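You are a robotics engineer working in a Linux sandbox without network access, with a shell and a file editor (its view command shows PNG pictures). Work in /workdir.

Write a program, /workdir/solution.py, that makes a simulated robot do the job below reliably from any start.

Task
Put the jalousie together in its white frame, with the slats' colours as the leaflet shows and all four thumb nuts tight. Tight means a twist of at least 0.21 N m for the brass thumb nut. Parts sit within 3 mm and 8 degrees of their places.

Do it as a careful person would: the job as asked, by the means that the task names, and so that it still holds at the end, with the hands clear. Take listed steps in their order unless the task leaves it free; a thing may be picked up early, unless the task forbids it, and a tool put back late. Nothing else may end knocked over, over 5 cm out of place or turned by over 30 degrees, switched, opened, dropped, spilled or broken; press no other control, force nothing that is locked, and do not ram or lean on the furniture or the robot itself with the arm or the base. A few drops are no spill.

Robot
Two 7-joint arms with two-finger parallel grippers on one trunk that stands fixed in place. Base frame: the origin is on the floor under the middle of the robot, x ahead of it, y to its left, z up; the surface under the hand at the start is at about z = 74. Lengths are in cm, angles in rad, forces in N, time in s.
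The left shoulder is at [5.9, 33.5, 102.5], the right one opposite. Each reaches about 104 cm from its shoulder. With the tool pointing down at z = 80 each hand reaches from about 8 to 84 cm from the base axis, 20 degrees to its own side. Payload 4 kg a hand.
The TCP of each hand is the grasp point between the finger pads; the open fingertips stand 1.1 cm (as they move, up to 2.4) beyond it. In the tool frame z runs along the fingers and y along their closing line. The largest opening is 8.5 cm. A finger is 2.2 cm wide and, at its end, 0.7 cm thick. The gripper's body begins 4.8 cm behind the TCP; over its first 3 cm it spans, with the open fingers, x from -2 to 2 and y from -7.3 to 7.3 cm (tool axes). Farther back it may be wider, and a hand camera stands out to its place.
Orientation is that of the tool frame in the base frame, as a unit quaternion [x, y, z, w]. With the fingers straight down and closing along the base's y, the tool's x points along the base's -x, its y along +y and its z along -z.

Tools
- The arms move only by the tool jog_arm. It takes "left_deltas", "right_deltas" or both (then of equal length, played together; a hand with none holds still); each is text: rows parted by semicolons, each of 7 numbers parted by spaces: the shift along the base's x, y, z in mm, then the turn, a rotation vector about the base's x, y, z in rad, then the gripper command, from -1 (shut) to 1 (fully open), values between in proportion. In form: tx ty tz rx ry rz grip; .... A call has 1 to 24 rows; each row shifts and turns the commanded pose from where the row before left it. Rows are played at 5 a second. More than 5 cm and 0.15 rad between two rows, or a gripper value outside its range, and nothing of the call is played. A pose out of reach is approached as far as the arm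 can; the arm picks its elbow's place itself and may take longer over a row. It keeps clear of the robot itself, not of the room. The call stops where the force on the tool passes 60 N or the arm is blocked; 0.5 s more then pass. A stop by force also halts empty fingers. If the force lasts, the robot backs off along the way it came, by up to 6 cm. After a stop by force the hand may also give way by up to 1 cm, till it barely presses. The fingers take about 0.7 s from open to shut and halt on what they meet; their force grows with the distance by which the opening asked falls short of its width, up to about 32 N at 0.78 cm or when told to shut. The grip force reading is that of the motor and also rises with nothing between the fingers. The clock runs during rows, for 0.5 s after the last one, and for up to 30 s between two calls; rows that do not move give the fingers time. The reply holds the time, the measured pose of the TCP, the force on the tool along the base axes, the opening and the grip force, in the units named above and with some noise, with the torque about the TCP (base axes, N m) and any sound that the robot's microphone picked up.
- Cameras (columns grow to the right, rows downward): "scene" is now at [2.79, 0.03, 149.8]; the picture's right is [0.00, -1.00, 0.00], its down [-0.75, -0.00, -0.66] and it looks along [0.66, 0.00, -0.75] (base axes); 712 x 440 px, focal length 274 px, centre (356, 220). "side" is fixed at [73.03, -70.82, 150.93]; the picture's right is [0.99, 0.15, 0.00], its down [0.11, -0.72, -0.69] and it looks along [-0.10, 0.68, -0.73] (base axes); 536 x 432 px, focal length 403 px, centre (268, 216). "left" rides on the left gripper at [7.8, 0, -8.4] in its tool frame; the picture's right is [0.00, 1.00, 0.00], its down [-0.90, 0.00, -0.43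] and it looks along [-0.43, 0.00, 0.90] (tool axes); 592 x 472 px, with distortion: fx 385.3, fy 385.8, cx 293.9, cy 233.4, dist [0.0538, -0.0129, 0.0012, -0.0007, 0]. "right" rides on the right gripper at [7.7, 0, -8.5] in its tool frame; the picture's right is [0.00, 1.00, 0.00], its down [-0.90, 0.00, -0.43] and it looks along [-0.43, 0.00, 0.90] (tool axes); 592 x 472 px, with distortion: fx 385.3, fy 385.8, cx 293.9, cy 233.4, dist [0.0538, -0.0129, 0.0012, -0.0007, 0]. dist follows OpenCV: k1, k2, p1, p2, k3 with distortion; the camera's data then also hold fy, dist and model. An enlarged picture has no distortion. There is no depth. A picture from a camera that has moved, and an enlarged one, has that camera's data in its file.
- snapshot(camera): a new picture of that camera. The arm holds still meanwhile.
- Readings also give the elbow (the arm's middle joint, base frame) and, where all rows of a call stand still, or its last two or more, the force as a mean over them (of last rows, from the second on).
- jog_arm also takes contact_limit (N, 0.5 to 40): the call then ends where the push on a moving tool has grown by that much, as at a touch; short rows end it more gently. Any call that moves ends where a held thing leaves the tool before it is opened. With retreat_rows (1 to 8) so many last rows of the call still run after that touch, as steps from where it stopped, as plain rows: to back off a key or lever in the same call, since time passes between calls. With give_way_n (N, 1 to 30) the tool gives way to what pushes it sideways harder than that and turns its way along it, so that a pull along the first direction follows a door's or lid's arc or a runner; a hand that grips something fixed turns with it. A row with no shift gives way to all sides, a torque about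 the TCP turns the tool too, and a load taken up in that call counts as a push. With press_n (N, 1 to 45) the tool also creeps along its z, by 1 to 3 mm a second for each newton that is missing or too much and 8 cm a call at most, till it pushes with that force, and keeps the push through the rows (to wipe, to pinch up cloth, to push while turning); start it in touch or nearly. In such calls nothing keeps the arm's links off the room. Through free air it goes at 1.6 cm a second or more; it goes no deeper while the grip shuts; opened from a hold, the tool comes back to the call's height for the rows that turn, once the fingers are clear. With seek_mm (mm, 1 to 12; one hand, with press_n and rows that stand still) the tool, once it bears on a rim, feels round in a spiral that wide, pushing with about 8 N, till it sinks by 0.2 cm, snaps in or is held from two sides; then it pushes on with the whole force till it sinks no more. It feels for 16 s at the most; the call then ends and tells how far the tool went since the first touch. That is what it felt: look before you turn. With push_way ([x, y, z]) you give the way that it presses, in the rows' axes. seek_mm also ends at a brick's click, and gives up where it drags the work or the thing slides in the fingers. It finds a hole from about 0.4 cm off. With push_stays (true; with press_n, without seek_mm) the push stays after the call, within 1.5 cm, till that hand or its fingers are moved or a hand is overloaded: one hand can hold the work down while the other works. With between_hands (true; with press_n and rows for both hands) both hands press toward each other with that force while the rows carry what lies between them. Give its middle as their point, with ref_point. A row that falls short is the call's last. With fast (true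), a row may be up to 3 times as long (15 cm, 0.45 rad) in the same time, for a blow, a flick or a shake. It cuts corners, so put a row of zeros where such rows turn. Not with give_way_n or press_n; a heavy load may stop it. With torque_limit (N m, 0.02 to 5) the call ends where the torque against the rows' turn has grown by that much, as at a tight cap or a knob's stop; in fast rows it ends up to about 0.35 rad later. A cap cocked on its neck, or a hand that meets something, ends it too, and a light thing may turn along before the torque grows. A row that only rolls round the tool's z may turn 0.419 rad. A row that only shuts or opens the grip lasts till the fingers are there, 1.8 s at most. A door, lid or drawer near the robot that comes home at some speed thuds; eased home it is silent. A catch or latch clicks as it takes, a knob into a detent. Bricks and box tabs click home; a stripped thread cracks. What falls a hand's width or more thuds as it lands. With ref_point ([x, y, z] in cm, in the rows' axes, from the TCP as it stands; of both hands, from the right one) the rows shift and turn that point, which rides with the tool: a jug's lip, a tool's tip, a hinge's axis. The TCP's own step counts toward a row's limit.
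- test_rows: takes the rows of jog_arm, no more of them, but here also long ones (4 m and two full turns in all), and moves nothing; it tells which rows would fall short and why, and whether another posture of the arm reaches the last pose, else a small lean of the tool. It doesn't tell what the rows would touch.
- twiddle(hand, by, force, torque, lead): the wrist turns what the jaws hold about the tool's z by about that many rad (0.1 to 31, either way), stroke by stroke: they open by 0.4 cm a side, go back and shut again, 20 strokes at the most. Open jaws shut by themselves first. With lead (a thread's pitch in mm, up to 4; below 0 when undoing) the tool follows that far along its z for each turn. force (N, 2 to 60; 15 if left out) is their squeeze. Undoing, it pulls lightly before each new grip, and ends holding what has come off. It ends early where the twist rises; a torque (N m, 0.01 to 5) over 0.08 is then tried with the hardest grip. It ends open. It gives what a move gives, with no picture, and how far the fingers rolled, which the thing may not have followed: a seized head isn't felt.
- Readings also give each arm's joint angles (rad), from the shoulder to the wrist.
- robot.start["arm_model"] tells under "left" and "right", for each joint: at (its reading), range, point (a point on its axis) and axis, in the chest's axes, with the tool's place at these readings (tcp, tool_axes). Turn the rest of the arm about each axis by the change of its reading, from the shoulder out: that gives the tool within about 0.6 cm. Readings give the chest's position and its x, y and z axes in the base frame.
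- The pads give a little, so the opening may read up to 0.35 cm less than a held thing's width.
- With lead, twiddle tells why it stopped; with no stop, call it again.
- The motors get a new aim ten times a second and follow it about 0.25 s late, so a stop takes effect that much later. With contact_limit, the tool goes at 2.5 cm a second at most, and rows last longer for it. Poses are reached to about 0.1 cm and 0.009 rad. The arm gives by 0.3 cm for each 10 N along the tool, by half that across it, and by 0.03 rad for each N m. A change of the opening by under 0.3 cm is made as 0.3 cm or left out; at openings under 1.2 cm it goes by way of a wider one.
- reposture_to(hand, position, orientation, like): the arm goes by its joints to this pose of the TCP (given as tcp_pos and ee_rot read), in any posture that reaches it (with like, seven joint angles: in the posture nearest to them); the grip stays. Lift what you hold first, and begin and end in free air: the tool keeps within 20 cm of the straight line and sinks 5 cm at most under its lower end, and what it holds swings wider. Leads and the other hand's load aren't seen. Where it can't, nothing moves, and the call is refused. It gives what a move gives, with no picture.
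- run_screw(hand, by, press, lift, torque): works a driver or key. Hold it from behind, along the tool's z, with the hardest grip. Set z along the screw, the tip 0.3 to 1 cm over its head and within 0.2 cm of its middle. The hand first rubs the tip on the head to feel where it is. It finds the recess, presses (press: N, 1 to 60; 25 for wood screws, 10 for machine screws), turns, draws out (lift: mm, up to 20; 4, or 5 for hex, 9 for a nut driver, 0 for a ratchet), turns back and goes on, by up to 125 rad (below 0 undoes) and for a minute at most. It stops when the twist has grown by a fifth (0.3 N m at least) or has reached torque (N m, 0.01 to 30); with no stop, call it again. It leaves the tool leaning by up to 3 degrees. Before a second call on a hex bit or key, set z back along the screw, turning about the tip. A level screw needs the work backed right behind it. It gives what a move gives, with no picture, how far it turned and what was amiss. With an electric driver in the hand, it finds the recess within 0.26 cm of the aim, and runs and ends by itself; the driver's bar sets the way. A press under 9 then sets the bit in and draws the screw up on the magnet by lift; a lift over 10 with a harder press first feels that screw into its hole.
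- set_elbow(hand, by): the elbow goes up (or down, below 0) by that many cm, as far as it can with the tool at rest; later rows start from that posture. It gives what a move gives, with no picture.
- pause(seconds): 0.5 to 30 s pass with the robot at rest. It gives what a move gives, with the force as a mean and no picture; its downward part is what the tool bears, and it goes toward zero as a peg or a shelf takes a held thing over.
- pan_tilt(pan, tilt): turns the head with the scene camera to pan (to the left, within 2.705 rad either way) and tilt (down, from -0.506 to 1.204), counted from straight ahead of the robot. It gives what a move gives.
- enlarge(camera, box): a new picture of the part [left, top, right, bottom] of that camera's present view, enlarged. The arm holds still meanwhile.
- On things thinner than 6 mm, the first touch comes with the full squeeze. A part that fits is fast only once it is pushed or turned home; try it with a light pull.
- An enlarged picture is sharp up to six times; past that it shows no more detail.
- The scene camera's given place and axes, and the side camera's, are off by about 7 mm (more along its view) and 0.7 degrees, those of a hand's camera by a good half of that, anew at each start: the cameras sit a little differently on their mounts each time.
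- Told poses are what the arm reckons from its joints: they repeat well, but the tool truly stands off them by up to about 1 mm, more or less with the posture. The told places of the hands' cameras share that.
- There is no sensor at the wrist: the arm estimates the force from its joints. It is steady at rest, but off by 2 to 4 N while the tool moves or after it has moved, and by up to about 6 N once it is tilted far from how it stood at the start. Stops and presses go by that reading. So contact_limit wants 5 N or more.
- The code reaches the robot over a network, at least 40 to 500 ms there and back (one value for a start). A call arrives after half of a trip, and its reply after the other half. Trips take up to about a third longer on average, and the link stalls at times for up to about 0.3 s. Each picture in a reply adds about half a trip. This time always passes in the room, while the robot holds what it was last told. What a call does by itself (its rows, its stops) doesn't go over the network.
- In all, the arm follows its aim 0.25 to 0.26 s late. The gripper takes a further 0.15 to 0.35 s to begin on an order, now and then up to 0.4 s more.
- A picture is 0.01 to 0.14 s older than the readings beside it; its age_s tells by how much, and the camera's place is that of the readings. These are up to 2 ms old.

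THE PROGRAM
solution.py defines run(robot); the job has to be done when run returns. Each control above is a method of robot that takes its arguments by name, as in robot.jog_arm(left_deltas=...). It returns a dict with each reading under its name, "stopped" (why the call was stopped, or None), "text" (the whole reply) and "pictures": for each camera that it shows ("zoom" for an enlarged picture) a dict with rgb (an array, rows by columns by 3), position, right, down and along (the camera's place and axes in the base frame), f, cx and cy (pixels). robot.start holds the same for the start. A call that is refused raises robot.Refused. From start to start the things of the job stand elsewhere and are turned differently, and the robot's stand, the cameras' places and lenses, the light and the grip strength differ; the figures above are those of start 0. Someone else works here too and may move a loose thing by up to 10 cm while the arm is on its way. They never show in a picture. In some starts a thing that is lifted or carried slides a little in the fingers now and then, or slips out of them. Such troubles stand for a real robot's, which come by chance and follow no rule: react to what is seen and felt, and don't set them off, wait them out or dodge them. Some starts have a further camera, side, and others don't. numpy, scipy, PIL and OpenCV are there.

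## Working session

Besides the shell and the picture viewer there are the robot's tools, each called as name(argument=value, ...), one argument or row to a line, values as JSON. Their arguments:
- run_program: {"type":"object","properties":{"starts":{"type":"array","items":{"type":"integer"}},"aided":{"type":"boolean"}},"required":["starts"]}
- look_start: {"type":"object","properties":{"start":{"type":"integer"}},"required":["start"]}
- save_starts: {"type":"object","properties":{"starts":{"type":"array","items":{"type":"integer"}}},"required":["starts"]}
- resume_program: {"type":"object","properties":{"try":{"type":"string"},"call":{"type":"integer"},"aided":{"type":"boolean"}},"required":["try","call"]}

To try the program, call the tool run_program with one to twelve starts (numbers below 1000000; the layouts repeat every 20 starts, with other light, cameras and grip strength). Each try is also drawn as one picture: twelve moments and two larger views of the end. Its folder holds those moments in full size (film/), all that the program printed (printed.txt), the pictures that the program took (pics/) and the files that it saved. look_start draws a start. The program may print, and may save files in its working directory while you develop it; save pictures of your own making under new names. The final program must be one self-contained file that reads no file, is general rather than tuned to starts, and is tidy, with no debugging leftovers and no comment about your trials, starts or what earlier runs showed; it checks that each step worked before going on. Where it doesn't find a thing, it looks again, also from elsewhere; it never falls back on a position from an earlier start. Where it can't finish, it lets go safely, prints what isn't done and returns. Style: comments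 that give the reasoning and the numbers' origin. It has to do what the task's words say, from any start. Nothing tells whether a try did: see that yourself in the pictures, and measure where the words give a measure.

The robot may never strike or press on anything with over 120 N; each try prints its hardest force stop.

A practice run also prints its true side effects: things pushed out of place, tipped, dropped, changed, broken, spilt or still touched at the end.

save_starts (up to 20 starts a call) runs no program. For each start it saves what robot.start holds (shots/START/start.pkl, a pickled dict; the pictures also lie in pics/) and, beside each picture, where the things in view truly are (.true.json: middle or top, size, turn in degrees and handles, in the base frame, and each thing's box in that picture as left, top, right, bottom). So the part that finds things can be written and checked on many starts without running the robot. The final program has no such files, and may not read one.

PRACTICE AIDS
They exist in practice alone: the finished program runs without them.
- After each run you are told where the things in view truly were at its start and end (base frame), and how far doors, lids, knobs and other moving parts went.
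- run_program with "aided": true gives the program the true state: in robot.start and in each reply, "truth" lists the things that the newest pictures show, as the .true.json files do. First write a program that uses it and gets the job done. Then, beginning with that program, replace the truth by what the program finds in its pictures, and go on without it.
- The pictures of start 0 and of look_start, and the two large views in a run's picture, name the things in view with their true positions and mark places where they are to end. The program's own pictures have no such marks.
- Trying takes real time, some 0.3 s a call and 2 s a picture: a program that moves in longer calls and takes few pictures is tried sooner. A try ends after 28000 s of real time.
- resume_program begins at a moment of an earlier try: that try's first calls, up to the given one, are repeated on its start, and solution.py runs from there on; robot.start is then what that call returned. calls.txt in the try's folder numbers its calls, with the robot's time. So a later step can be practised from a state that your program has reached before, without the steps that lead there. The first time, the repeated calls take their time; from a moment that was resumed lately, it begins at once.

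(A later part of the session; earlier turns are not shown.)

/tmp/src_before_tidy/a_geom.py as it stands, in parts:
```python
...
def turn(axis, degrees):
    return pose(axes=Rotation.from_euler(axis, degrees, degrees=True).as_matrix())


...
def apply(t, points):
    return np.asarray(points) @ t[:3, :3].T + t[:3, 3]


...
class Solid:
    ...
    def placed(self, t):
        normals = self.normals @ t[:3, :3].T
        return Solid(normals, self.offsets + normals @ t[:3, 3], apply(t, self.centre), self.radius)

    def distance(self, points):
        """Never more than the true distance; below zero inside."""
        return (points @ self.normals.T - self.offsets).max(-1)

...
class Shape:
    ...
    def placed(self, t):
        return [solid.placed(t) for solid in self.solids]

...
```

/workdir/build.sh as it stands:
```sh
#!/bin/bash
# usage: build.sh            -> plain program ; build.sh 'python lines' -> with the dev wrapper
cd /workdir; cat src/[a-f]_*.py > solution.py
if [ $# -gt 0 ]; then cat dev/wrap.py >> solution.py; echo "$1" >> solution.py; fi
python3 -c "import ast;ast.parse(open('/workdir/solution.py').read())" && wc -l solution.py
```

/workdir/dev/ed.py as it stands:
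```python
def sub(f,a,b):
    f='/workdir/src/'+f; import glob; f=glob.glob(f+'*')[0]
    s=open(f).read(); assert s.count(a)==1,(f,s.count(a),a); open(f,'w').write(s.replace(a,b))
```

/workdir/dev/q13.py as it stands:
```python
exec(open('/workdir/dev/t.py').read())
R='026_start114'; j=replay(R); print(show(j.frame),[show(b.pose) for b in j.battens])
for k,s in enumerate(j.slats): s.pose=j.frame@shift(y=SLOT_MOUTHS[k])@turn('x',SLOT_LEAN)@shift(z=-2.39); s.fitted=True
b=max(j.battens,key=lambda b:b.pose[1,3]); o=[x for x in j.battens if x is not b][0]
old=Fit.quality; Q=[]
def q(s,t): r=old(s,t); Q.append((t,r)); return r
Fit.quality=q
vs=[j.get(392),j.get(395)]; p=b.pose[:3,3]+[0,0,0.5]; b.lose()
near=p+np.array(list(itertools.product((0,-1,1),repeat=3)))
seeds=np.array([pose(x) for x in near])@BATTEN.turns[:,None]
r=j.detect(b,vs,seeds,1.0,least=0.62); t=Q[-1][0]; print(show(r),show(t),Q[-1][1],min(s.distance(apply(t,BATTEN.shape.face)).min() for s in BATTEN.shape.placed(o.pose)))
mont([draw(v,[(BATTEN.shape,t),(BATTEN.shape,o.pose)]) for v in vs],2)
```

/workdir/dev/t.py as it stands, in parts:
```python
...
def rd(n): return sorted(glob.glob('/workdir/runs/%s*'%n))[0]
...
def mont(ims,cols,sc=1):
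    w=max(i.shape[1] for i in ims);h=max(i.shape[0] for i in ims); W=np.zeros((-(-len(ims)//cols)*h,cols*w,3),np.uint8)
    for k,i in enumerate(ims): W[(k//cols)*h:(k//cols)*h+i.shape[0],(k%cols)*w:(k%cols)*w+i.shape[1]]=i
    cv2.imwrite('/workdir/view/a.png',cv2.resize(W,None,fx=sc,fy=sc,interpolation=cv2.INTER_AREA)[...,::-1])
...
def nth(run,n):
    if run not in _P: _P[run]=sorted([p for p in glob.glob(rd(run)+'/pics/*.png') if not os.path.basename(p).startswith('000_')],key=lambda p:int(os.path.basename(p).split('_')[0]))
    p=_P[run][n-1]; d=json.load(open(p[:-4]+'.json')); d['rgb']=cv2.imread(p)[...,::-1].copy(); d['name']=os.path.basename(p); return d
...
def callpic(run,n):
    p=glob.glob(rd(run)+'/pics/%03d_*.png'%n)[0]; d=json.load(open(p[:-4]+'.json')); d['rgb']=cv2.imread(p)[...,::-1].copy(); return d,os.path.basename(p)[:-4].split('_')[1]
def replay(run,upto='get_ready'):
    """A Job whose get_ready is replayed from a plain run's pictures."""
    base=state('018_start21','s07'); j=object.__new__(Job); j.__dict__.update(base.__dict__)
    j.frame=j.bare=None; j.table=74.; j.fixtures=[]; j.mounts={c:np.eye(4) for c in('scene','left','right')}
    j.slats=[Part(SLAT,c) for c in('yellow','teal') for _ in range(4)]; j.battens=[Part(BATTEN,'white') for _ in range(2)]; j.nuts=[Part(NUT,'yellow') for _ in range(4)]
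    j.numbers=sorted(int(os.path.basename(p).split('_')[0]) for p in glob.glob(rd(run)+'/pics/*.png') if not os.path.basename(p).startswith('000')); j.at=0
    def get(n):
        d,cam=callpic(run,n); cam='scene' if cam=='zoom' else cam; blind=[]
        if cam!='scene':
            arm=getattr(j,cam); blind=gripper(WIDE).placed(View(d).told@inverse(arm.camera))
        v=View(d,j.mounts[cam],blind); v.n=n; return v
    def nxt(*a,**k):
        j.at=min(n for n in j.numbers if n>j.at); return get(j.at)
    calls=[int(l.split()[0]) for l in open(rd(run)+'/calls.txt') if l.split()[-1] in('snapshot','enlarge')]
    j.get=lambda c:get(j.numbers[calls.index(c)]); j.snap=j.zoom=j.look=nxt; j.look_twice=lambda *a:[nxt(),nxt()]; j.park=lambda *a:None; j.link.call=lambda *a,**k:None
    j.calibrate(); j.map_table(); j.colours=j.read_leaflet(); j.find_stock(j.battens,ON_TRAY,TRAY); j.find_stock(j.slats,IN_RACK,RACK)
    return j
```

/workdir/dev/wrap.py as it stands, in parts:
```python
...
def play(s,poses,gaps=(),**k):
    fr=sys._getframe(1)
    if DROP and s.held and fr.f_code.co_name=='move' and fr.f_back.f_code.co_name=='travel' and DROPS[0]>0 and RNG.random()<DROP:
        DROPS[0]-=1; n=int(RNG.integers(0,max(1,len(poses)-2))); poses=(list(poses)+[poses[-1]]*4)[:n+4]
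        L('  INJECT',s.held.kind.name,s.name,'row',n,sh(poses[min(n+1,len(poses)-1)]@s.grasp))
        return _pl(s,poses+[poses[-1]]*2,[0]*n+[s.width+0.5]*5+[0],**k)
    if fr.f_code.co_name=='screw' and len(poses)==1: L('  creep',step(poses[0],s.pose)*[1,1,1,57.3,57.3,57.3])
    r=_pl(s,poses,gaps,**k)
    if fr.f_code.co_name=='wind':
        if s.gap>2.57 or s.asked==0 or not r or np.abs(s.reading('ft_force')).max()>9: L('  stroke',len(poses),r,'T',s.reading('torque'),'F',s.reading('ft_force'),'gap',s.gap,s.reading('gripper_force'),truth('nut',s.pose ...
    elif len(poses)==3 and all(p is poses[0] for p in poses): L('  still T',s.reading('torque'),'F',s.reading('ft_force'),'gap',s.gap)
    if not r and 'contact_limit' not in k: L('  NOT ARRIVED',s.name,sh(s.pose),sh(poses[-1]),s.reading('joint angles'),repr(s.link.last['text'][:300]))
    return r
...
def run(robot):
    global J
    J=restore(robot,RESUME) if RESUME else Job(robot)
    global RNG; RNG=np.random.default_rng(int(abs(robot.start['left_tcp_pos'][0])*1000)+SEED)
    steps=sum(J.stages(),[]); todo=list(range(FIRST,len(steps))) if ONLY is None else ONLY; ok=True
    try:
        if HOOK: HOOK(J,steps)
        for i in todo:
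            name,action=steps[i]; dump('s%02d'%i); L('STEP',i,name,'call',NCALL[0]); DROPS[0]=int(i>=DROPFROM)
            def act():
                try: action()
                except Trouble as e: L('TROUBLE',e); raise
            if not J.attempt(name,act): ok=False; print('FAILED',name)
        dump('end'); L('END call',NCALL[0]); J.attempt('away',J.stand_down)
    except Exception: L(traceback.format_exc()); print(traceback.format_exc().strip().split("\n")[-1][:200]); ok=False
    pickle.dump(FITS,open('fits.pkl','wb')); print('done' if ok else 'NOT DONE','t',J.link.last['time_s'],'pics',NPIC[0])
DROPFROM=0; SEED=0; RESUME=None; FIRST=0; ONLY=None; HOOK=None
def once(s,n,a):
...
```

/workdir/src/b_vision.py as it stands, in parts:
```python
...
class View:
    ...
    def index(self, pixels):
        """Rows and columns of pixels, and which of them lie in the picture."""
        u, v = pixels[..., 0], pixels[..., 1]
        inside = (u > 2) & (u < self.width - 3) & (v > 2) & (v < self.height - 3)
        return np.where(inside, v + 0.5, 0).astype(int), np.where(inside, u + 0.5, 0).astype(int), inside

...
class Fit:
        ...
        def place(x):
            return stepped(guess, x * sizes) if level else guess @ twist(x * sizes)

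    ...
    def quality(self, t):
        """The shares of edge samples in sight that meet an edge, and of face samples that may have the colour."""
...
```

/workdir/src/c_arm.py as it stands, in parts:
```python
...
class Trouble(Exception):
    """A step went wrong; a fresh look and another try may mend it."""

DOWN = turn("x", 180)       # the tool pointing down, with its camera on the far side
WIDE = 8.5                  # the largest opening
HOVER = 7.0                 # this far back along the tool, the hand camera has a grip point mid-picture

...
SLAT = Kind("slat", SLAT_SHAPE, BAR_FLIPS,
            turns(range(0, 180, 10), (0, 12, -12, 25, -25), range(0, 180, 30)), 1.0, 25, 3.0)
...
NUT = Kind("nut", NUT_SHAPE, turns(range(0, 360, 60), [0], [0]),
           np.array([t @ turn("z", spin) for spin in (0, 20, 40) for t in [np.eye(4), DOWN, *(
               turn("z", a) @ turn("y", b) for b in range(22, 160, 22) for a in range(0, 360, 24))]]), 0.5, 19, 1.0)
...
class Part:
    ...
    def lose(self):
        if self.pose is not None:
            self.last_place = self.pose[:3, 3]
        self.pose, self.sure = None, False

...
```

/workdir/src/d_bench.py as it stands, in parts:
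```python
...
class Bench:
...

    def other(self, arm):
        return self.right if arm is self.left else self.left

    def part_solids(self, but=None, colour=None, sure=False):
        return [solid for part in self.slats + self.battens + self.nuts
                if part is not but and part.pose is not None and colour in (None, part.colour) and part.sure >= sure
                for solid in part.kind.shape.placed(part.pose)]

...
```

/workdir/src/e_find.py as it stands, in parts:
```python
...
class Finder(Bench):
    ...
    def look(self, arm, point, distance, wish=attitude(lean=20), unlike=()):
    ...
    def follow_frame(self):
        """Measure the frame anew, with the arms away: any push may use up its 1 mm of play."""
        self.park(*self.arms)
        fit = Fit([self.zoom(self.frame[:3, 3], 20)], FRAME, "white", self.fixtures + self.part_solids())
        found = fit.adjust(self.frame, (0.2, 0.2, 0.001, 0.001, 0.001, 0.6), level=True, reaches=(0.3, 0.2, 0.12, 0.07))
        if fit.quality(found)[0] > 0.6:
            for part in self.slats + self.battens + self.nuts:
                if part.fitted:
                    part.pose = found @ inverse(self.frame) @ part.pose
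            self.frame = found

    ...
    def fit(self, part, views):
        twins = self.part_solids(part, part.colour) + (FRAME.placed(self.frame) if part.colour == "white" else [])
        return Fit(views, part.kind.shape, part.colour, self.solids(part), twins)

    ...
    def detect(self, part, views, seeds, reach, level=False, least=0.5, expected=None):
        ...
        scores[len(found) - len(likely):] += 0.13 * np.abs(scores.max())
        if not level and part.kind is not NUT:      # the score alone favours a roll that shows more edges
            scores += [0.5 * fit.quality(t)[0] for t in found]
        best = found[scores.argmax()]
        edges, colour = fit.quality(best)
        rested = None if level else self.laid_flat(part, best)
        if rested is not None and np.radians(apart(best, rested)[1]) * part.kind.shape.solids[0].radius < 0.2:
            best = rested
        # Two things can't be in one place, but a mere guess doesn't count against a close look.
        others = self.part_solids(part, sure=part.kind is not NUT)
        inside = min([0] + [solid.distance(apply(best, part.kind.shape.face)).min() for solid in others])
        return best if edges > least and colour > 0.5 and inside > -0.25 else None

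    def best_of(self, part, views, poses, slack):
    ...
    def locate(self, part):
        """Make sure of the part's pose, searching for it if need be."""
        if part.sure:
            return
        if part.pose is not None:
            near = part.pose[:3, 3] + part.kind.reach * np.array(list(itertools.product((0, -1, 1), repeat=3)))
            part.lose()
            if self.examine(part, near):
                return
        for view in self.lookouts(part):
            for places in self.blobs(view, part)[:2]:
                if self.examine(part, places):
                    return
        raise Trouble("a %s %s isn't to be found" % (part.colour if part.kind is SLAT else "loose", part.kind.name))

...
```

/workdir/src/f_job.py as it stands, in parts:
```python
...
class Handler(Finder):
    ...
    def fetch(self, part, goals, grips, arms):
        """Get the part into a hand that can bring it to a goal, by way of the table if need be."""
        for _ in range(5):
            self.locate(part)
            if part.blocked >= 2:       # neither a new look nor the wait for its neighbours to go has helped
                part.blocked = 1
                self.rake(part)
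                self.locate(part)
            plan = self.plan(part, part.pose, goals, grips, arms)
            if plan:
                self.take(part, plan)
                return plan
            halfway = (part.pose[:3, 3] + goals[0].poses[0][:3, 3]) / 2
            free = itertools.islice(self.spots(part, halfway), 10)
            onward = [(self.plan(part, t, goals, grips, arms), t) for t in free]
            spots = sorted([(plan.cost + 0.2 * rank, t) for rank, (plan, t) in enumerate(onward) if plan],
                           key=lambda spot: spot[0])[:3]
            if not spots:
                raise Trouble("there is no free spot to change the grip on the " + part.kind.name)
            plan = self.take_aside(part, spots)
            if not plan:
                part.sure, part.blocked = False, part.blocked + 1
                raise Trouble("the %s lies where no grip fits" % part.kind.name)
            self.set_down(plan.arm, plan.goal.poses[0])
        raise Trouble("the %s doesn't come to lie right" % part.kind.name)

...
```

View /workdir/view/a.png

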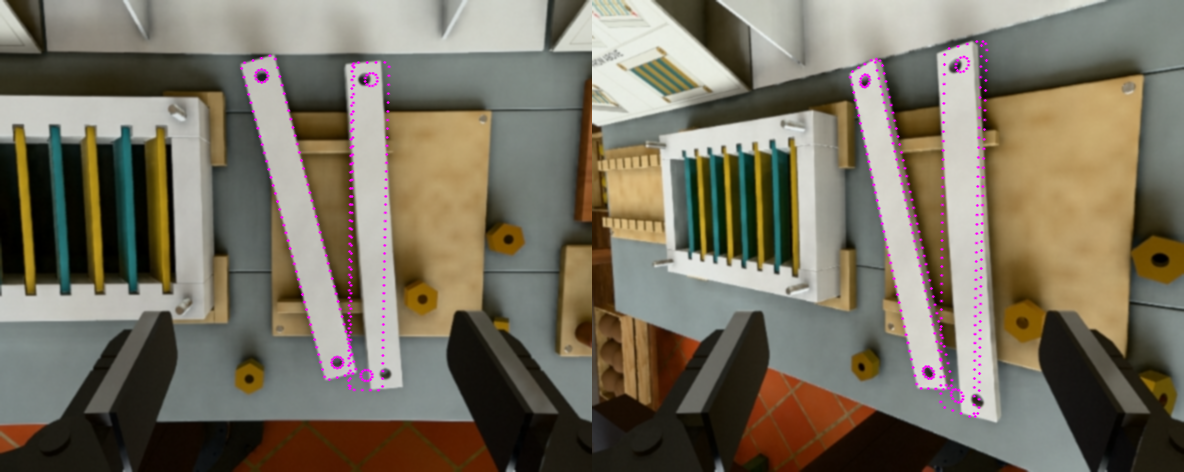

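```bash
cd /workdir && cat dev/ed.py; sed -n 1,400p src/b_vision.py
```

```text
def sub(f,a,b):
    f='/workdir/src/'+f; import glob; f=glob.glob(f+'*')[0]
    s=open(f).read(); assert s.count(a)==1,(f,s.count(a),a); open(f,'w').write(s.replace(a,b))


# ----------------------------------------------------------------------------------- vision

FAR = 1000.0        # the depth of a pixel that shows no known solid


class View:
    """A picture with its camera. mount corrects the told place, in the camera's own axes."""

    def __init__(self, picture, mount=np.eye(4), blind=()):
        u, _, v = np.linalg.svd(np.c_[picture["right"], picture["down"], picture["along"]])
        self.told = pose(picture["position"], u @ v)
        self.pose = self.told @ mount
        self.focal = np.array([picture["f"], picture.get("fy") or picture["f"]], float)
        self.centre = np.array([picture["cx"], picture["cy"]]) - 0.5    # pixel corner to middle
        self.dist = picture.get("dist")
        self.image = cv2.GaussianBlur(picture["rgb"].astype(np.float32), (0, 0), 0.8)
        self.height, self.width = self.image.shape[:2]
        self.blind = list(blind)        # the robot's own solids, as they stood for this picture
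        self.cache = {}

    @property
    def eye(self):
        return self.pose[:3, 3]

    def project(self, points):
        """Pixels and depths of points."""
        local = (points - self.eye) @ self.pose[:3, :3]
        depth = np.maximum(local[..., 2], 0.01)
        x, y = local[..., 0] / depth, local[..., 1] / depth
        if self.dist is not None:
            k1, k2, p1, p2, k3 = self.dist
            r2 = np.minimum(x * x + y * y, 1.5)     # the polynomial holds inside the picture only
            gain = 1 + r2 * (k1 + r2 * (k2 + r2 * k3))
            x, y = (x * gain + 2 * p1 * x * y + p2 * (r2 + 2 * x * x),
                    y * gain + 2 * p2 * x * y + p1 * (r2 + 2 * y * y))
        return np.stack([x, y], -1) * self.focal + self.centre, depth

    def rays(self, pixels):
        """Directions through pixels, scaled to unit depth."""
        flat = (np.asarray(pixels, float) - self.centre) / self.focal
        if self.dist is not None:
            flat = cv2.undistortPoints(flat.reshape(-1, 1, 2), np.eye(3), np.array(self.dist)).reshape(flat.shape)
        return np.concatenate([flat, np.ones_like(flat[..., :1])], -1) @ self.pose[:3, :3].T

    def at_height(self, pixels, z):
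        rays = self.rays(pixels)
        return self.eye + rays * ((z - self.eye[2]) / rays[..., 2:])

    def index(self, pixels):
        """Rows and columns of pixels, and which of them lie in the picture."""
        u, v = pixels[..., 0], pixels[..., 1]
        inside = (u > 2) & (u < self.width - 3) & (v > 2) & (v < self.height - 3)
        return np.where(inside, v + 0.5, 0).astype(int), np.where(inside, u + 0.5, 0).astype(int), inside

    def scale(self, point):
        """Pixels to the cm at a point."""
        return self.focal[0] / np.linalg.norm(point - self.eye)

    def depths(self, solids):
        """The depth of the nearest solid at each pixel, worked out at every third one and widened."""
        rays = self.rays(np.stack(np.meshgrid(np.arange(1, self.width + 2, 3), np.arange(1, self.height + 2, 3)), -1))
        ways, depth = unit(rays), np.full(rays.shape[:2], FAR, np.float32)
        for solid in solids:
            to = solid.centre - self.eye
            near = ways @ to >= np.sqrt(to @ to - solid.radius ** 2) if to @ to > solid.radius ** 2 else depth > 0
            if solid.distance(self.eye) > 0:
                depth[near] = np.minimum(depth[near], solid.entry(self.eye, rays[near]))
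        return cv2.erode(depth, np.ones((3, 3))).repeat(3, 0).repeat(3, 1)[:self.height, :self.width]

    def tint(self, colour):
        """From -1 to 1: how surely each pixel has the colour. The rules hold at any exposure."""
        if colour not in self.cache:
            r, g, b = np.moveaxis(self.image, -1, 0) + 4
            if colour == "teal":        # red is 0.2 to 0.7 of green in teal, over 0.8 of it in the table
                sure = np.minimum((0.68 - r / g) / 0.12, (b / g - 0.66) / 0.14)
            elif colour == "white":     # no hue, and lighter than the picture's middle grey
                grey = self.image.mean(-1)
                sure = np.minimum((0.25 - np.abs(r - b) / g) / 0.06, (grey / np.median(grey) - 1.0) / 0.15)
            else:                       # blue is 0.55 red - 18 in the wood, 0.4 red - 40 in paint and brass
                red = np.maximum(r, g / 0.8)    # as it would be if it weren't clipped
                most_blue = np.maximum(0.5 * red - 33, 0.03 * red + 5)
                sure = np.minimum((most_blue - b) / 10, (0.24 - np.abs(g / r - 0.77)) / 0.05)
            self.cache[colour] = np.clip(sure, -1, 1)
        return self.cache[colour]

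    def may_be(self, colour):
        """The pixels that aren't clearly of another colour. Shade and glare leave little but the hue."""
        r, g, b = np.moveaxis(self.image, -1, 0) + 4
        return {"teal": r < 0.8 * g, "yellow": (b < 0.8 * r) & (g < 1.05 * r), "white": np.abs(r - b) < 0.3 * g}[colour]

    def edge_maps(self, reach):
        """For 8 directions of an edge's normal: from 0 to 1, whether one lies within reach pixels."""
        if "edges" not in self.cache:
            gx, gy = (cv2.Sobel(self.image, -1, *order, scale=1 / 8) for order in ((1, 0), (0, 1)))
            split = ((gx * gx - gy * gy) + 2j * gx * gy).mean(-1)
            power = np.abs(split)       # half strength at 3 grey levels a pixel, thrice the grain
            self.cache["edges"] = [(power / (power + 9) * np.maximum(np.cos(np.angle(split) - k * np.pi / 4), 0) ** 2)
                                   .astype(np.float32) for k in range(8)]
        disc = cv2.getStructuringElement(cv2.MORPH_ELLIPSE, (2 * int(reach / 2) + 1,) * 2)
        blur = max(reach / 2, 0.5)
        return np.array([cv2.GaussianBlur(cv2.dilate(edges, disc), (0, 0), blur) for edges in self.cache["edges"]])

    def find_edges(self, points, pieces, reach):
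        """Across each drawn edge sample, the nearest strong edge: its pixel, normal, and if found."""
        start = self.project(points)[0]
        along = unit(self.project(points + 0.1 * pieces)[0] - start)
        normal = along[:, ::-1] * (-1, 1)
        offsets = np.arange(-np.ceil(reach) - 1, np.ceil(reach) + 1.1, 0.5)
        profile = 0
        for side in (-1.5, 0, 1.5):     # three lines side by side calm the grain
            grid = (start[:, None] + offsets[:, None] * normal[:, None] + side * along[:, None]).astype(np.float32)
            profile = profile + cv2.remap(self.image, grid[..., 0], grid[..., 1], cv2.INTER_LINEAR) / 3
        slope = np.sqrt(((profile[:, 2:] - profile[:, :-2]) ** 2).mean(-1))
        before, peak, after = slope[:, :-2], slope[:, 1:-1], slope[:, 2:]
        is_edge = (peak >= before) & (peak > after) & (peak > 2)        # twice the grain
        merit = is_edge * np.minimum(peak, 12) / (1 + (offsets[2:-2] / reach) ** 2)
        best = np.arange(len(points)), merit.argmax(1)
        bend = np.minimum(before[best] - 2 * peak[best] + after[best], -1e-6)
        found = offsets[2:-2][best[1]] + 0.25 * (before[best] - after[best]) / bend
        return start + found[:, None] * normal, normal, merit[best] > 0


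class Fit:
    """Matches one shape to some views. solids may hide it; twins are those of its own colour."""

    def __init__(self, views, shape, colour, solids=(), twins=()):
        self.views, self.shape, self.colour = views, shape, colour
        self.depths = [view.depths(list(solids) + view.blind) for view in views]
        # Colour that a twin accounts for is no sign of this thing.
        self.tints = [np.minimum(view.tint(colour), view.depths(twins) == FAR) for view in views]

    def look_up(self, view, depths, points):
        """Pixels of points, their rows and columns, and which of them are in plain sight."""
        pixels, depth = view.project(points)
        rows, columns, inside = view.index(pixels)
        return pixels, rows, columns, inside & (depth < depths[rows, columns] - 0.1)

    def score(self, poses, maps):
        """How well each pose (families x members) explains edges and colour; about 1 at best."""
        shape, total = self.shape, 0
        axes, places = poses[..., :3, :3].swapaxes(-1, -2), poses[..., None, :3, 3]
        for view, depths, (edges, tint) in zip(self.views, self.depths, maps):
            eyes = np.einsum("nij,nj->ni", axes[:, 0], view.eye - places[:, 0, 0])
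            seen, areas = shape.edges_seen(eyes), shape.faces_seen(eyes)
            some = seen.any(0)
            points = shape.edge[some] @ axes + places
            pixels, rows, columns, free = self.look_up(view, depths, points)
            way = view.project(points[:, :1] + shape.piece[some] @ axes[:, :1])[0] - pixels[:, :1]
            bins = np.round(np.arctan2(way[..., 1], way[..., 0]) * 8 / np.pi + 4).astype(int) % 8
            length = np.linalg.norm(way, axis=-1) / view.scale(places[0, 0, 0]) * seen[:, None, some]
            # A hidden sample counts nothing; one in sight gains only above a third of a full edge.
            total = total + (free * length * (edges[bins, rows, columns] - 0.35)).sum(-1) / self.outline
            some = areas.any(0)
            _, rows, columns, free = self.look_up(view, depths, shape.face[some] @ axes + places)
            total = total + (free * areas[:, None, some] * tint[rows, columns]).sum(-1) / shape.area.sum() * 2
        return total / len(self.views)

    @property
    def outline(self):
        return np.linalg.norm(self.shape.piece, axis=1).sum() / 2

    def maps(self, reach, near):
        """Edge and colour maps that forgive an error of reach cm at the point near."""
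        pixels = [min(reach * view.scale(near), 24) for view in self.views]
        return [(view.edge_maps(n), cv2.GaussianBlur(tint, (0, 0), max(n / 2, 0.5)))
                for view, tint, n in zip(self.views, self.tints, pixels)]

    def search(self, seeds, reach, level=False, keep=24):
        """Climb from the best seeds (families x members, reach cm apart); poses, the best first.

        With level, the thing only slides and swivels as on a table.
        """
        random = np.random.default_rng(0)
        near = seeds[..., :3, 3].mean((0, 1))
        maps = self.maps(reach, near)
        chunks = np.array_split(seeds, min(len(seeds), 1 + seeds[..., 0, 0].size // 3000))
        scores = np.concatenate([self.score(chunk, maps) for chunk in chunks])
        poses = self.distinct(seeds.reshape(-1, 4, 4), scores.ravel(), reach, keep)
        # A turn's step is sized to move the farthest corner as much as a shift's does.
        levers = np.array([np.linalg.norm(np.delete(self.shape.corners, k, 1), axis=1).max() for k in range(3)])
        sizes = np.r_[1, 1, 0, 0, 0, 1 / levers.max()] if level else np.r_[1, 1, 1, 1 / levers]
        while reach > 0.06:
            for _ in range(3):
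                steps = random.normal(size=(len(poses), 32, 6)) * sizes * reach * 0.5
                steps[:, 0] = 0
                if level:
                    steps = (steps.reshape(len(poses), -1, 3) @ poses[:, :3, :3]).reshape(steps.shape)
                tries = poses[:, None] @ twist(steps)
                scores = self.score(tries, maps)
                poses, scores = tries[np.arange(len(poses)), scores.argmax(1)], scores.max(1)
            reach *= 0.6
            poses, maps = self.distinct(poses, scores, reach, keep), self.maps(reach, near)
        return poses

    def distinct(self, poses, scores, gap, count):
        """The best poses, leaving out those that put the shape where a better one does."""
        kept, clouds = [], np.empty((0,) + self.shape.corners.shape)
        for i in np.argsort(-scores)[:40 * count]:
            corners = apply(poses[i], self.shape.corners)
            if not (np.linalg.norm(clouds[:, :, None] - corners, axis=-1).min(-1).max(-1) < gap).any():
                kept.append(poses[i])
                clouds = np.concatenate([clouds, corners[None]])
                if len(kept) == count:
                    break
        return np.array(kept)

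    def matches(self, t, reach):
        """For each view: the edge samples in sight, and where the picture has their edges."""
        for view, depths in zip(self.views, self.depths):
            points = apply(t, self.shape.edge)
            use = self.shape.edges_seen(apply(inverse(t), view.eye)[None])[0] & self.look_up(view, depths, points)[3]
            if use.any():
                yield view, self.shape.edge[use], *view.find_edges(
                    points[use], self.shape.piece[use] @ t[:3, :3].T, max(1.2, reach * view.scale(t[:3, 3])))

    def adjust(self, guess, slack, level=False, reaches=(0.2, 0.12, 0.07, 0.04)):
        """Least squares on the edges. slack: how far the guess may be off, in three shifts and three
        turns, along the thing's own axes or, with level, along the base's."""
        sizes = np.r_[slack[:3], np.radians(slack[3:])]

        def place(x):
            return stepped(guess, x * sizes) if level else guess @ twist(x * sizes)

        def misses(x):
            gaps = self.gaps(place(x), matches)
            # Cauchy's loss at half a pixel: a wrong edge hardly pulls. The slack acts as a prior.
            return np.r_[np.sign(gaps) * np.sqrt(np.log1p((gaps / 0.5) ** 2)), x]

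        best = np.zeros(6)
        for reach in reaches:
            matches = list(self.matches(place(best), reach))
            best = least_squares(misses, best, max_nfev=15).x
        return place(best)

    def in_jaws(self, tool, grasp):
        """The pose of a thing that was gripped at grasp: it can only have slid and swung along the pads."""
        across = np.abs(grasp[1, :3]) > 0.4
        slack = np.r_[np.where(across, 0.1, 0.2), np.where(across, 2.0, 0.4)]
        slides = [shift(x, 0, z) for x in np.arange(-1.2, 1.3, 0.3) for z in np.arange(-0.3, 1.3, 0.3)]
        swings = [shift(z=1.5) @ turn("y", a) @ shift(z=-1.5) for a in range(-24, 25, 3)]       # about the pads
        seeds = np.array([[tool @ slide @ swing @ grasp for slide in slides] for swing in swings])
        near = (tool @ grasp)[:3, 3]
        scores = self.score(seeds, self.maps(0.25, near))
        starts = seeds[np.arange(len(swings)), scores.argmax(1)][scores.max(1) > scores.max() - 0.08]
        found = np.array([self.adjust(t, slack) for t in (tool @ grasp, *starts)])
        # The fingers shade the colours, so the edges decide. A slide has to explain them a little better.
        scores = self.score(found[:, None], [(edges, 0 * tint) for edges, tint in self.maps(0.04, near)])[:, 0]
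        best = found[(scores - np.array([apart(t, tool @ grasp) for t in found]) @ (0.03, 0.002)).argmax()]
        if len(self.views) == 1:    # blur makes a thing seem up to 2 mm nearer or farther
            ray = unit(near - self.views[0].eye)
            best = moved(best, -np.clip((best[:3, 3] - near) @ ray, -0.2, 0.2) * ray)
        return best

    @staticmethod
    def gaps(t, matches):
        return np.concatenate([[]] + [((view.project(apply(t, points))[0] - found) * normal).sum(1)[ok]
                                      for view, points, found, normal, ok in matches])

    def quality(self, t):
        """The shares of edge samples in sight that meet an edge, and of face samples that may have the colour."""
        met = drawn = shown = tinted = 0
        for match in self.matches(t, 0.06):
            met += (np.abs(self.gaps(t, [match])) < max(1.0, 0.05 * match[0].scale(t[:3, 3]))).sum()
            drawn += len(match[1])
        for view, depths in zip(self.views, self.depths):
            _, rows, columns, free = self.look_up(view, depths, apply(t, self.shape.face))
            areas = self.shape.faces_seen(apply(inverse(t), view.eye)[None])[0] * free
            shown, tinted = shown + areas.sum(), tinted + areas @ view.may_be(self.colour)[rows, columns]
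        # The floors keep a thing that is all but out of sight from passing.
        return met / max(drawn, 0.1 * len(self.shape.edge)), tinted / max(shown, 0.01 * self.shape.area.sum())


def grid_of(t, reach_x, reach_y, gap, yaws=(0,)):
    """Seeds round the pose t: one family for each yaw, its members shifted over a level grid."""
    shifts = [(x, y, 0, 0, 0, 0) for x in spread(-reach_x, reach_x, gap) for y in spread(-reach_y, reach_y, gap)]
    shifts.sort(key=np.linalg.norm)
    return np.array([twist(shifts) @ stepped(t, np.r_[0, 0, 0, 0, 0, np.radians(yaw)]) for yaw in yaws])
```

```bash
cd /workdir && cat runs/026_start109/printed.txt | head -20; awk '$1>=120 && $1<=300 {printf "%s:%s:%s ", $1,$2,substr($4,1,4)}' runs/026_start109/calls.txt
```

```text
slat 3: a slat slipped out of the right hand
slat 3: the slat isn't where it was
slat 3: the jaws missed the slat
slat 4: a slat slipped out of the left hand
the near left nut: a nut slipped out of the right hand
the near left nut: the wrist can't turn the nut
The jalousie is together.
120:185.8:test 121:190.8:jog_ 122:190.8:snap 123:190.9:enla 124:192.6:jog_ 125:193.7:jog_ 126:194.7:jog_ 127:196.6:jog_ 128:197.8:jog_ 129:200.1:jog_ 130:201.7:jog_ 131:203.1:jog_ 132:204.0:jog_ 133:204.1:snap 134:204.2:enla 135:204.9:test 136:208.1:jog_ 137:208.2:snap 138:209.7:jog_ 139:210.7:jog_ 140:211.6:jog_ 141:212.6:jog_ 142:214.5:jog_ 143:215.9:jog_ 144:218.1:jog_ 145:219.3:test 146:221.0:jog_ 147:221.2:test 148:225.5:jog_ 149:227.6:repo 150:227.6:enla 151:227.8:snap 152:227.9:enla 153:228.2:test 154:232.6:jog_ 155:232.6:snap 156:232.7:test 157:235.2:jog_ 158:235.3:snap 159:241.8:test 160:243.7:jog_ 161:243.7:snap 162:243.8:test 163:245.6:jog_ 164:245.7:snap 165:254.0:test 166:257.1:jog_ 167:257.2:snap 168:259.1:jog_ 169:259.3:test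 170:263.8:jog_ 171:265.5:repo 172:265.6:enla 173:265.8:snap 174:265.9:enla 175:266.2:test 176:269.9:jog_ 177:270.0:snap 178:270.1:test 179:271.9:jog_ 180:272.0:snap 181:280.1:test 182:283.2:jog_ 183:285.5:repo 184:285.7:test 185:290.3:jog_ 186:290.3:snap 187:292.1:jog_ 188:293.1:jog_ 189:294.0:jog_ 190:295.3:jog_ 191:297.4:jog_ 192:298.8:jog_ 193:300.8:jog_ 194:302.6:jog_ 195:302.7:test 196:307.8:jog_ 197:308.6:repo 198:308.6:enla 199:308.9:snap 200:309.1:test 201:314.1:jog_ 202:314.1:snap 203:315.9:jog_ 204:316.9:jog_ 205:317.8:jog_ 206:318.8:jog_ 207:320.7:jog_ 208:322.1:jog_ 209:324.0:jog_ 210:325.5:test 211:329.9:jog_ 212:330.0:snap 213:330.1:enla 214:331.8:jog_ 215:332.8:jog_ 216:333.7:jog_ 217:335.7:jog_ 218:337.0:jog_ 219:339.4:jog_ 220:341.0:jog_ 221:342.4:jog_ 222:343.3:jog_ 223:343.4:snap 224:343.5:enla 225:344.3:test 226:347.9:jog_ 227:351.3:repo 228:351.4:test 229:355.0:jog_ 230:355.0:snap 231:356.7:jog_ 232:357.6:jog_ 233:358.6:jog_ 234:359.6:jog_ 235:361.5:jog_ 236:362.7:jog_ 237:364.6:jog_ 238:365.2:test 239:366.8:jog_ 240:368.6:jog_ 241:368.6:test 242:371.8:jog_ 243:372.8:repo 244:372.9:enla 245:373.1:snap 246:373.2:enla 247:373.5:test 248:377.2:jog_ 249:377.3:snap 250:377.4:test 251:379.9:jog_ 252:380.0:snap 253:388.3:test 254:391.2:jog_ 255:393.1:repo 256:393.3:test 257:398.5:jog_ 258:398.5:snap 259:400.2:jog_ 260:401.1:jog_ 261:402.1:jog_ 262:403.1:jog_ 263:405.0:jog_ 264:406.4:jog_ 265:408.1:jog_ 266:410.1:test 267:414.7:jog_ 268:414.8:snap 269:414.9:enla 270:416.9:jog_ 271:417.8:jog_ 272:418.8:jog_ 273:420.7:jog_ 274:421.9:jog_ 275:424.3:jog_ 276:425.8:jog_ 277:427.2:jog_ 278:428.1:jog_ 279:428.2:snap 280:428.3:enla 281:429.0:test 282:432.4:jog_ 283:432.4:snap 284:433.9:jog_ 285:434.9:jog_ 286:435.9:jog_ 287:436.8:jog_ 288:438.8:jog_ 289:439.9:jog_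 290:441.9:jog_ 291:443.1:test 292:447.4:jog_ 293:447.4:snap 294:447.5:enla 295:449.4:jog_ 296:450.4:jog_ 297:451.4:jog_ 298:453.3:jog_ 299:454.5:jog_ 300:456.8:jog_ 
```

```bash
cd /workdir && cat >> dev/t.py <<'E'
def bycall(run,cs,cols=3,sc=0.7):
    numbers=sorted(int(os.path.basename(p).split('_')[0]) for p in glob.glob(rd(run)+'/pics/*.png') if not os.path.basename(p).startswith('000'))
    calls=[int(l.split()[0]) for l in open(rd(run)+'/calls.txt') if l.split()[-1] in('snapshot','enlarge')]
    ims=[]
    for c in cs:
        im=callpic(run,numbers[calls.index(c)])[0]['rgb']; im=cv2.resize(im,(592,int(im.shape[0]*592/im.shape[1]))); cv2.putText(im,str(c),(5,30),0,1,(255,0,255),2); ims.append(im)
    mont(ims,cols,sc)
E
python -c "
exec(open('dev/t.py').read()); bycall('026_start109',[155,158,161,164,167,177,180,186,202])"
```

```text
(no output)
```

View /workdir/view/a.png

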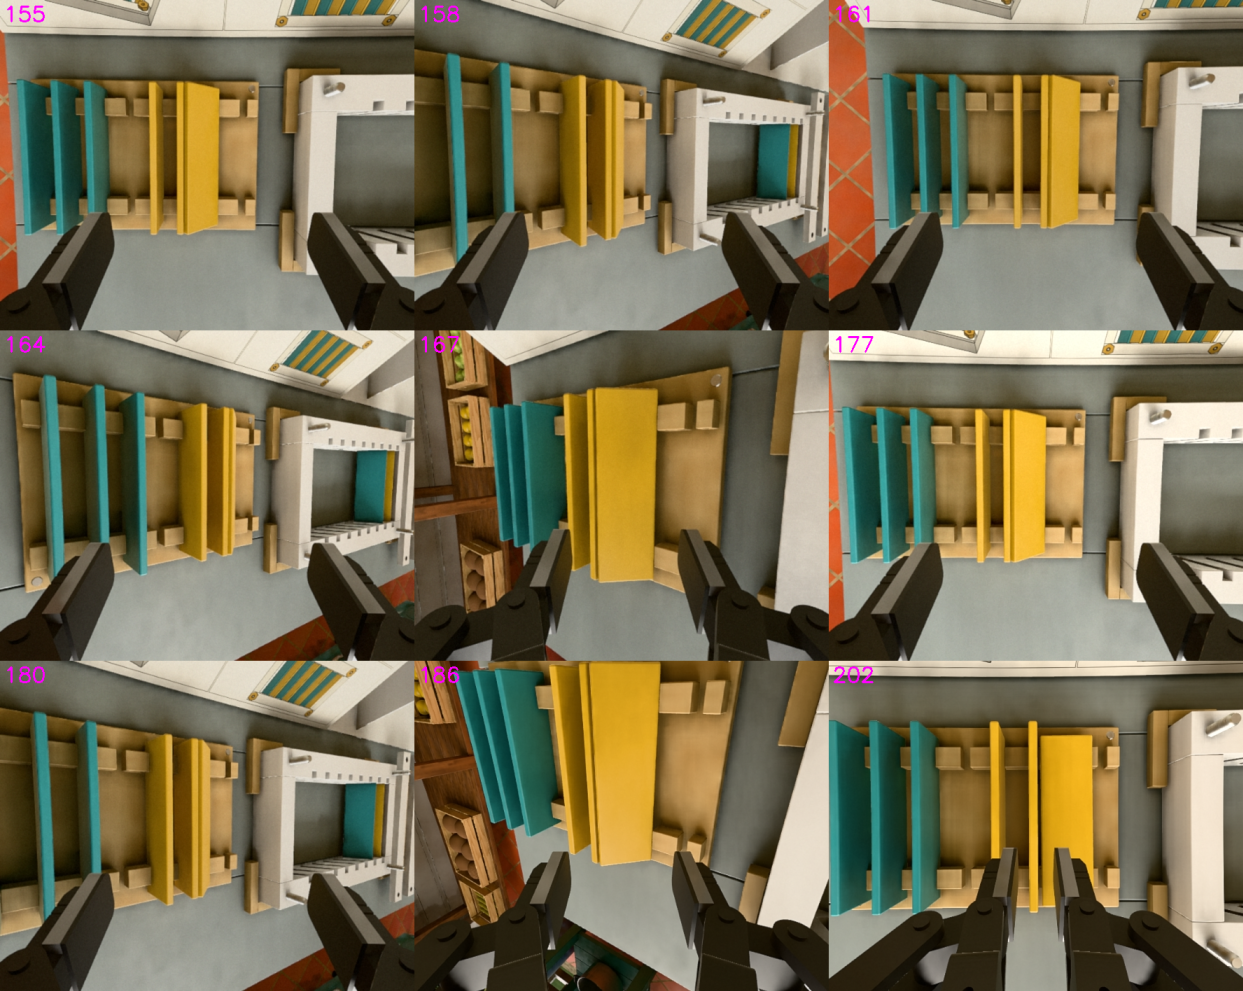

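```bash
cd /workdir && python - <<'E'
exec(open('dev/ed.py').read())
sub('e_','''        # Two things can't be in one place, but a mere guess doesn't count against a close look.
        others = self.part_solids(part, sure=part.kind is not NUT)
        inside = min([0] + [solid.distance(apply(best, part.kind.shape.face)).min() for solid in others])
        return best if edges > least and colour > 0.5 and inside > -0.25 else None
''','''        return best if edges > least and colour > 0.5 and self.claim(part, best, views, edges) else None

    def claim(self, part, t, views, edges):
        """Whether the part may have the pose t, which fits this share of its edges, for all the other parts.

        Two things can't be in one place. But a falling part may have knocked another aside, so a clear
        fit ousts a booked pose that the views bear out less. A mere guess doesn't count against a bar.
        """
        points = apply(t, part.kind.shape.face)
        rivals = [other for other in self.parts
                  if other is not part and other.pose is not None and (other.sure or part.kind is NUT)
                  and min(solid.distance(points).min() for solid in other.kind.shape.placed(other.pose)) < -0.25]
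        for other in rivals:
            if other.fitted or edges < max(0.85, self.fit(other, views).quality(other.pose)[0] + 0.15):
                return False
        for other in rivals:
            other.lose()
        return True
''')
sub('e_','''            for part in self.slats + self.battens + self.nuts:
                if part.fitted:''','''            for part in self.parts:
                if part.fitted:''')
sub('e_','''        raise Trouble("a %s %s isn't to be found" % (part.colour if part.kind is SLAT else "loose", part.kind.name))''',
'''        part.blocked = 1        # it waits for the others, which may hide it
        raise Missing("a %s %s isn't to be found" % (part.colour if part.kind is SLAT else "loose", part.kind.name))''')
sub('d_','''    def other(self, arm):''','''    @property
    def parts(self):
        return self.slats + self.battens + self.nuts

    def other(self, arm):''')
sub('d_','''        return [solid for part in self.slats + self.battens + self.nuts
''','''        return [solid for part in self.parts
''')
sub('c_','''

DOWN = turn("x", 180) ''','''

class Missing(Trouble):
    """A part wasn't found anywhere on the table."""


DOWN = turn("x", 180) ''')
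sub('f_','''        for _ in range(5):
            try:
                action()
                return True
            except Exception as why:        # a refusal or a fit without data must not leave a part in the hand
                print("%s: %s" % (name, why))
''','''        troubles = []
        # A third full search of an unchanged table would tell nothing new.
        while len(troubles) < 5 and troubles.count(Missing) < 2:
            try:
                action()
                return True
            except Exception as why:        # a refusal or a fit without data must not leave a part in the hand
                print("%s: %s" % (name, why))
                troubles.append(type(why))
''')
E
sed -i 's/^r=j.detect(b,vs,seeds,1.0,least=0.62);.*/op=o.pose; r=j.detect(b,vs,seeds,1.0,least=0.62); print(show(r),[x[1] for x in Q[-2:]],o.pose); sys.exit()/' dev/q13.py; python dev/q13.py; grep -n "blocked" src/*.py
```

```text
[ 59.03 -10.61  78.25   0.    -0.     0.12] [array([ 57.2 , -37.93,  76.29,  -0.27,  -0.17,   0.1 ]), array([ 57.18, -32.14,  76.29,   0.16,  -0.27,   0.05])]
[ 57.93 -32.26  76.28  -0.11  -0.18  14.77] [(np.float64(0.9918032786885246), np.float64(0.9893495235813061)), (np.float64(0.1986754966887417), np.float64(0.8860545976309239))] None
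src/c_arm.py:294:        self.blocked = 0        # how often in a row it couldn't be taken
src/e_find.py:318:        part.blocked = 1        # it waits for the others, which may hide it
src/f_job.py:40:        part.sure, part.blocked = False, part.blocked + 1
src/f_job.py:74:        part.blocked = 0
src/f_job.py:125:        giver.held, slat.blocked = None, 0
src/f_job.py:206:            if part.blocked >= 2:       # neither a new look nor the wait for its neighbours to go has helped
src/f_job.py:207:                part.blocked = 1
src/f_job.py:223:                part.sure, part.blocked = False, part.blocked + 1
src/f_job.py:370:            part.blocked, part.sure, 0 if part.pose is None else np.linalg.norm(part.pose[:3, 3] - place)))
```

```bash
cd /workdir && python - <<'E'
s=open('dev/wrap.py').read()
s=s.replace("n=int(RNG.integers(0,max(1,len(poses)-2)));","n=int(RNG.integers(0,max(1,min(EARLY,len(poses)-2))));")
s=s.replace("DROPS[0]=int(i>=DROPFROM)","DROPS[0]=NDROP*int(i>=DROPFROM)")
s=s.replace("DROPFROM=0; SEED=0;","EARLY=99; NDROP=1; DROPFROM=0; SEED=0;")
open('dev/wrap.py','w').write(s)
E
./build.sh 'ONLY=[0,9,10]; DROP=1.0; EARLY=8; NDROP=2; SEED=3'; cat lg.sh sl.sh
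```

```text
2078 solution.py
#!/bin/bash
# usage: lg.sh run-prefix [grep pattern]
for d in /workdir/runs/$1*; do echo "== $d"; grep -E "${2:-STEP|TROUBLE|STOP|SOUND|SWING|CANNOT|NOT ARR|Error|seat|END}" $d/log.txt | cut -c1-${3:-170}; done
#!/bin/bash
# usage: sl.sh run t0 t1 [width] : compact log between two times
awk -v a=$2 -v b=$3 '$1+0>=a && $1+0<=b && /^ *[0-9]/' /workdir/runs/$1/log.txt | grep -v "${5:-register\|frame_in}" | sed 's/ q \[[^]]*\]//; s/err \[[^]]*\] F/F/; s/  */ /g; s/stopped in row/row/; s/; the commanded.*//; s/the force on the tool changed by as much as was asked/touch/; s/\[ /[/g' | cut -c1-${4:-150}
```

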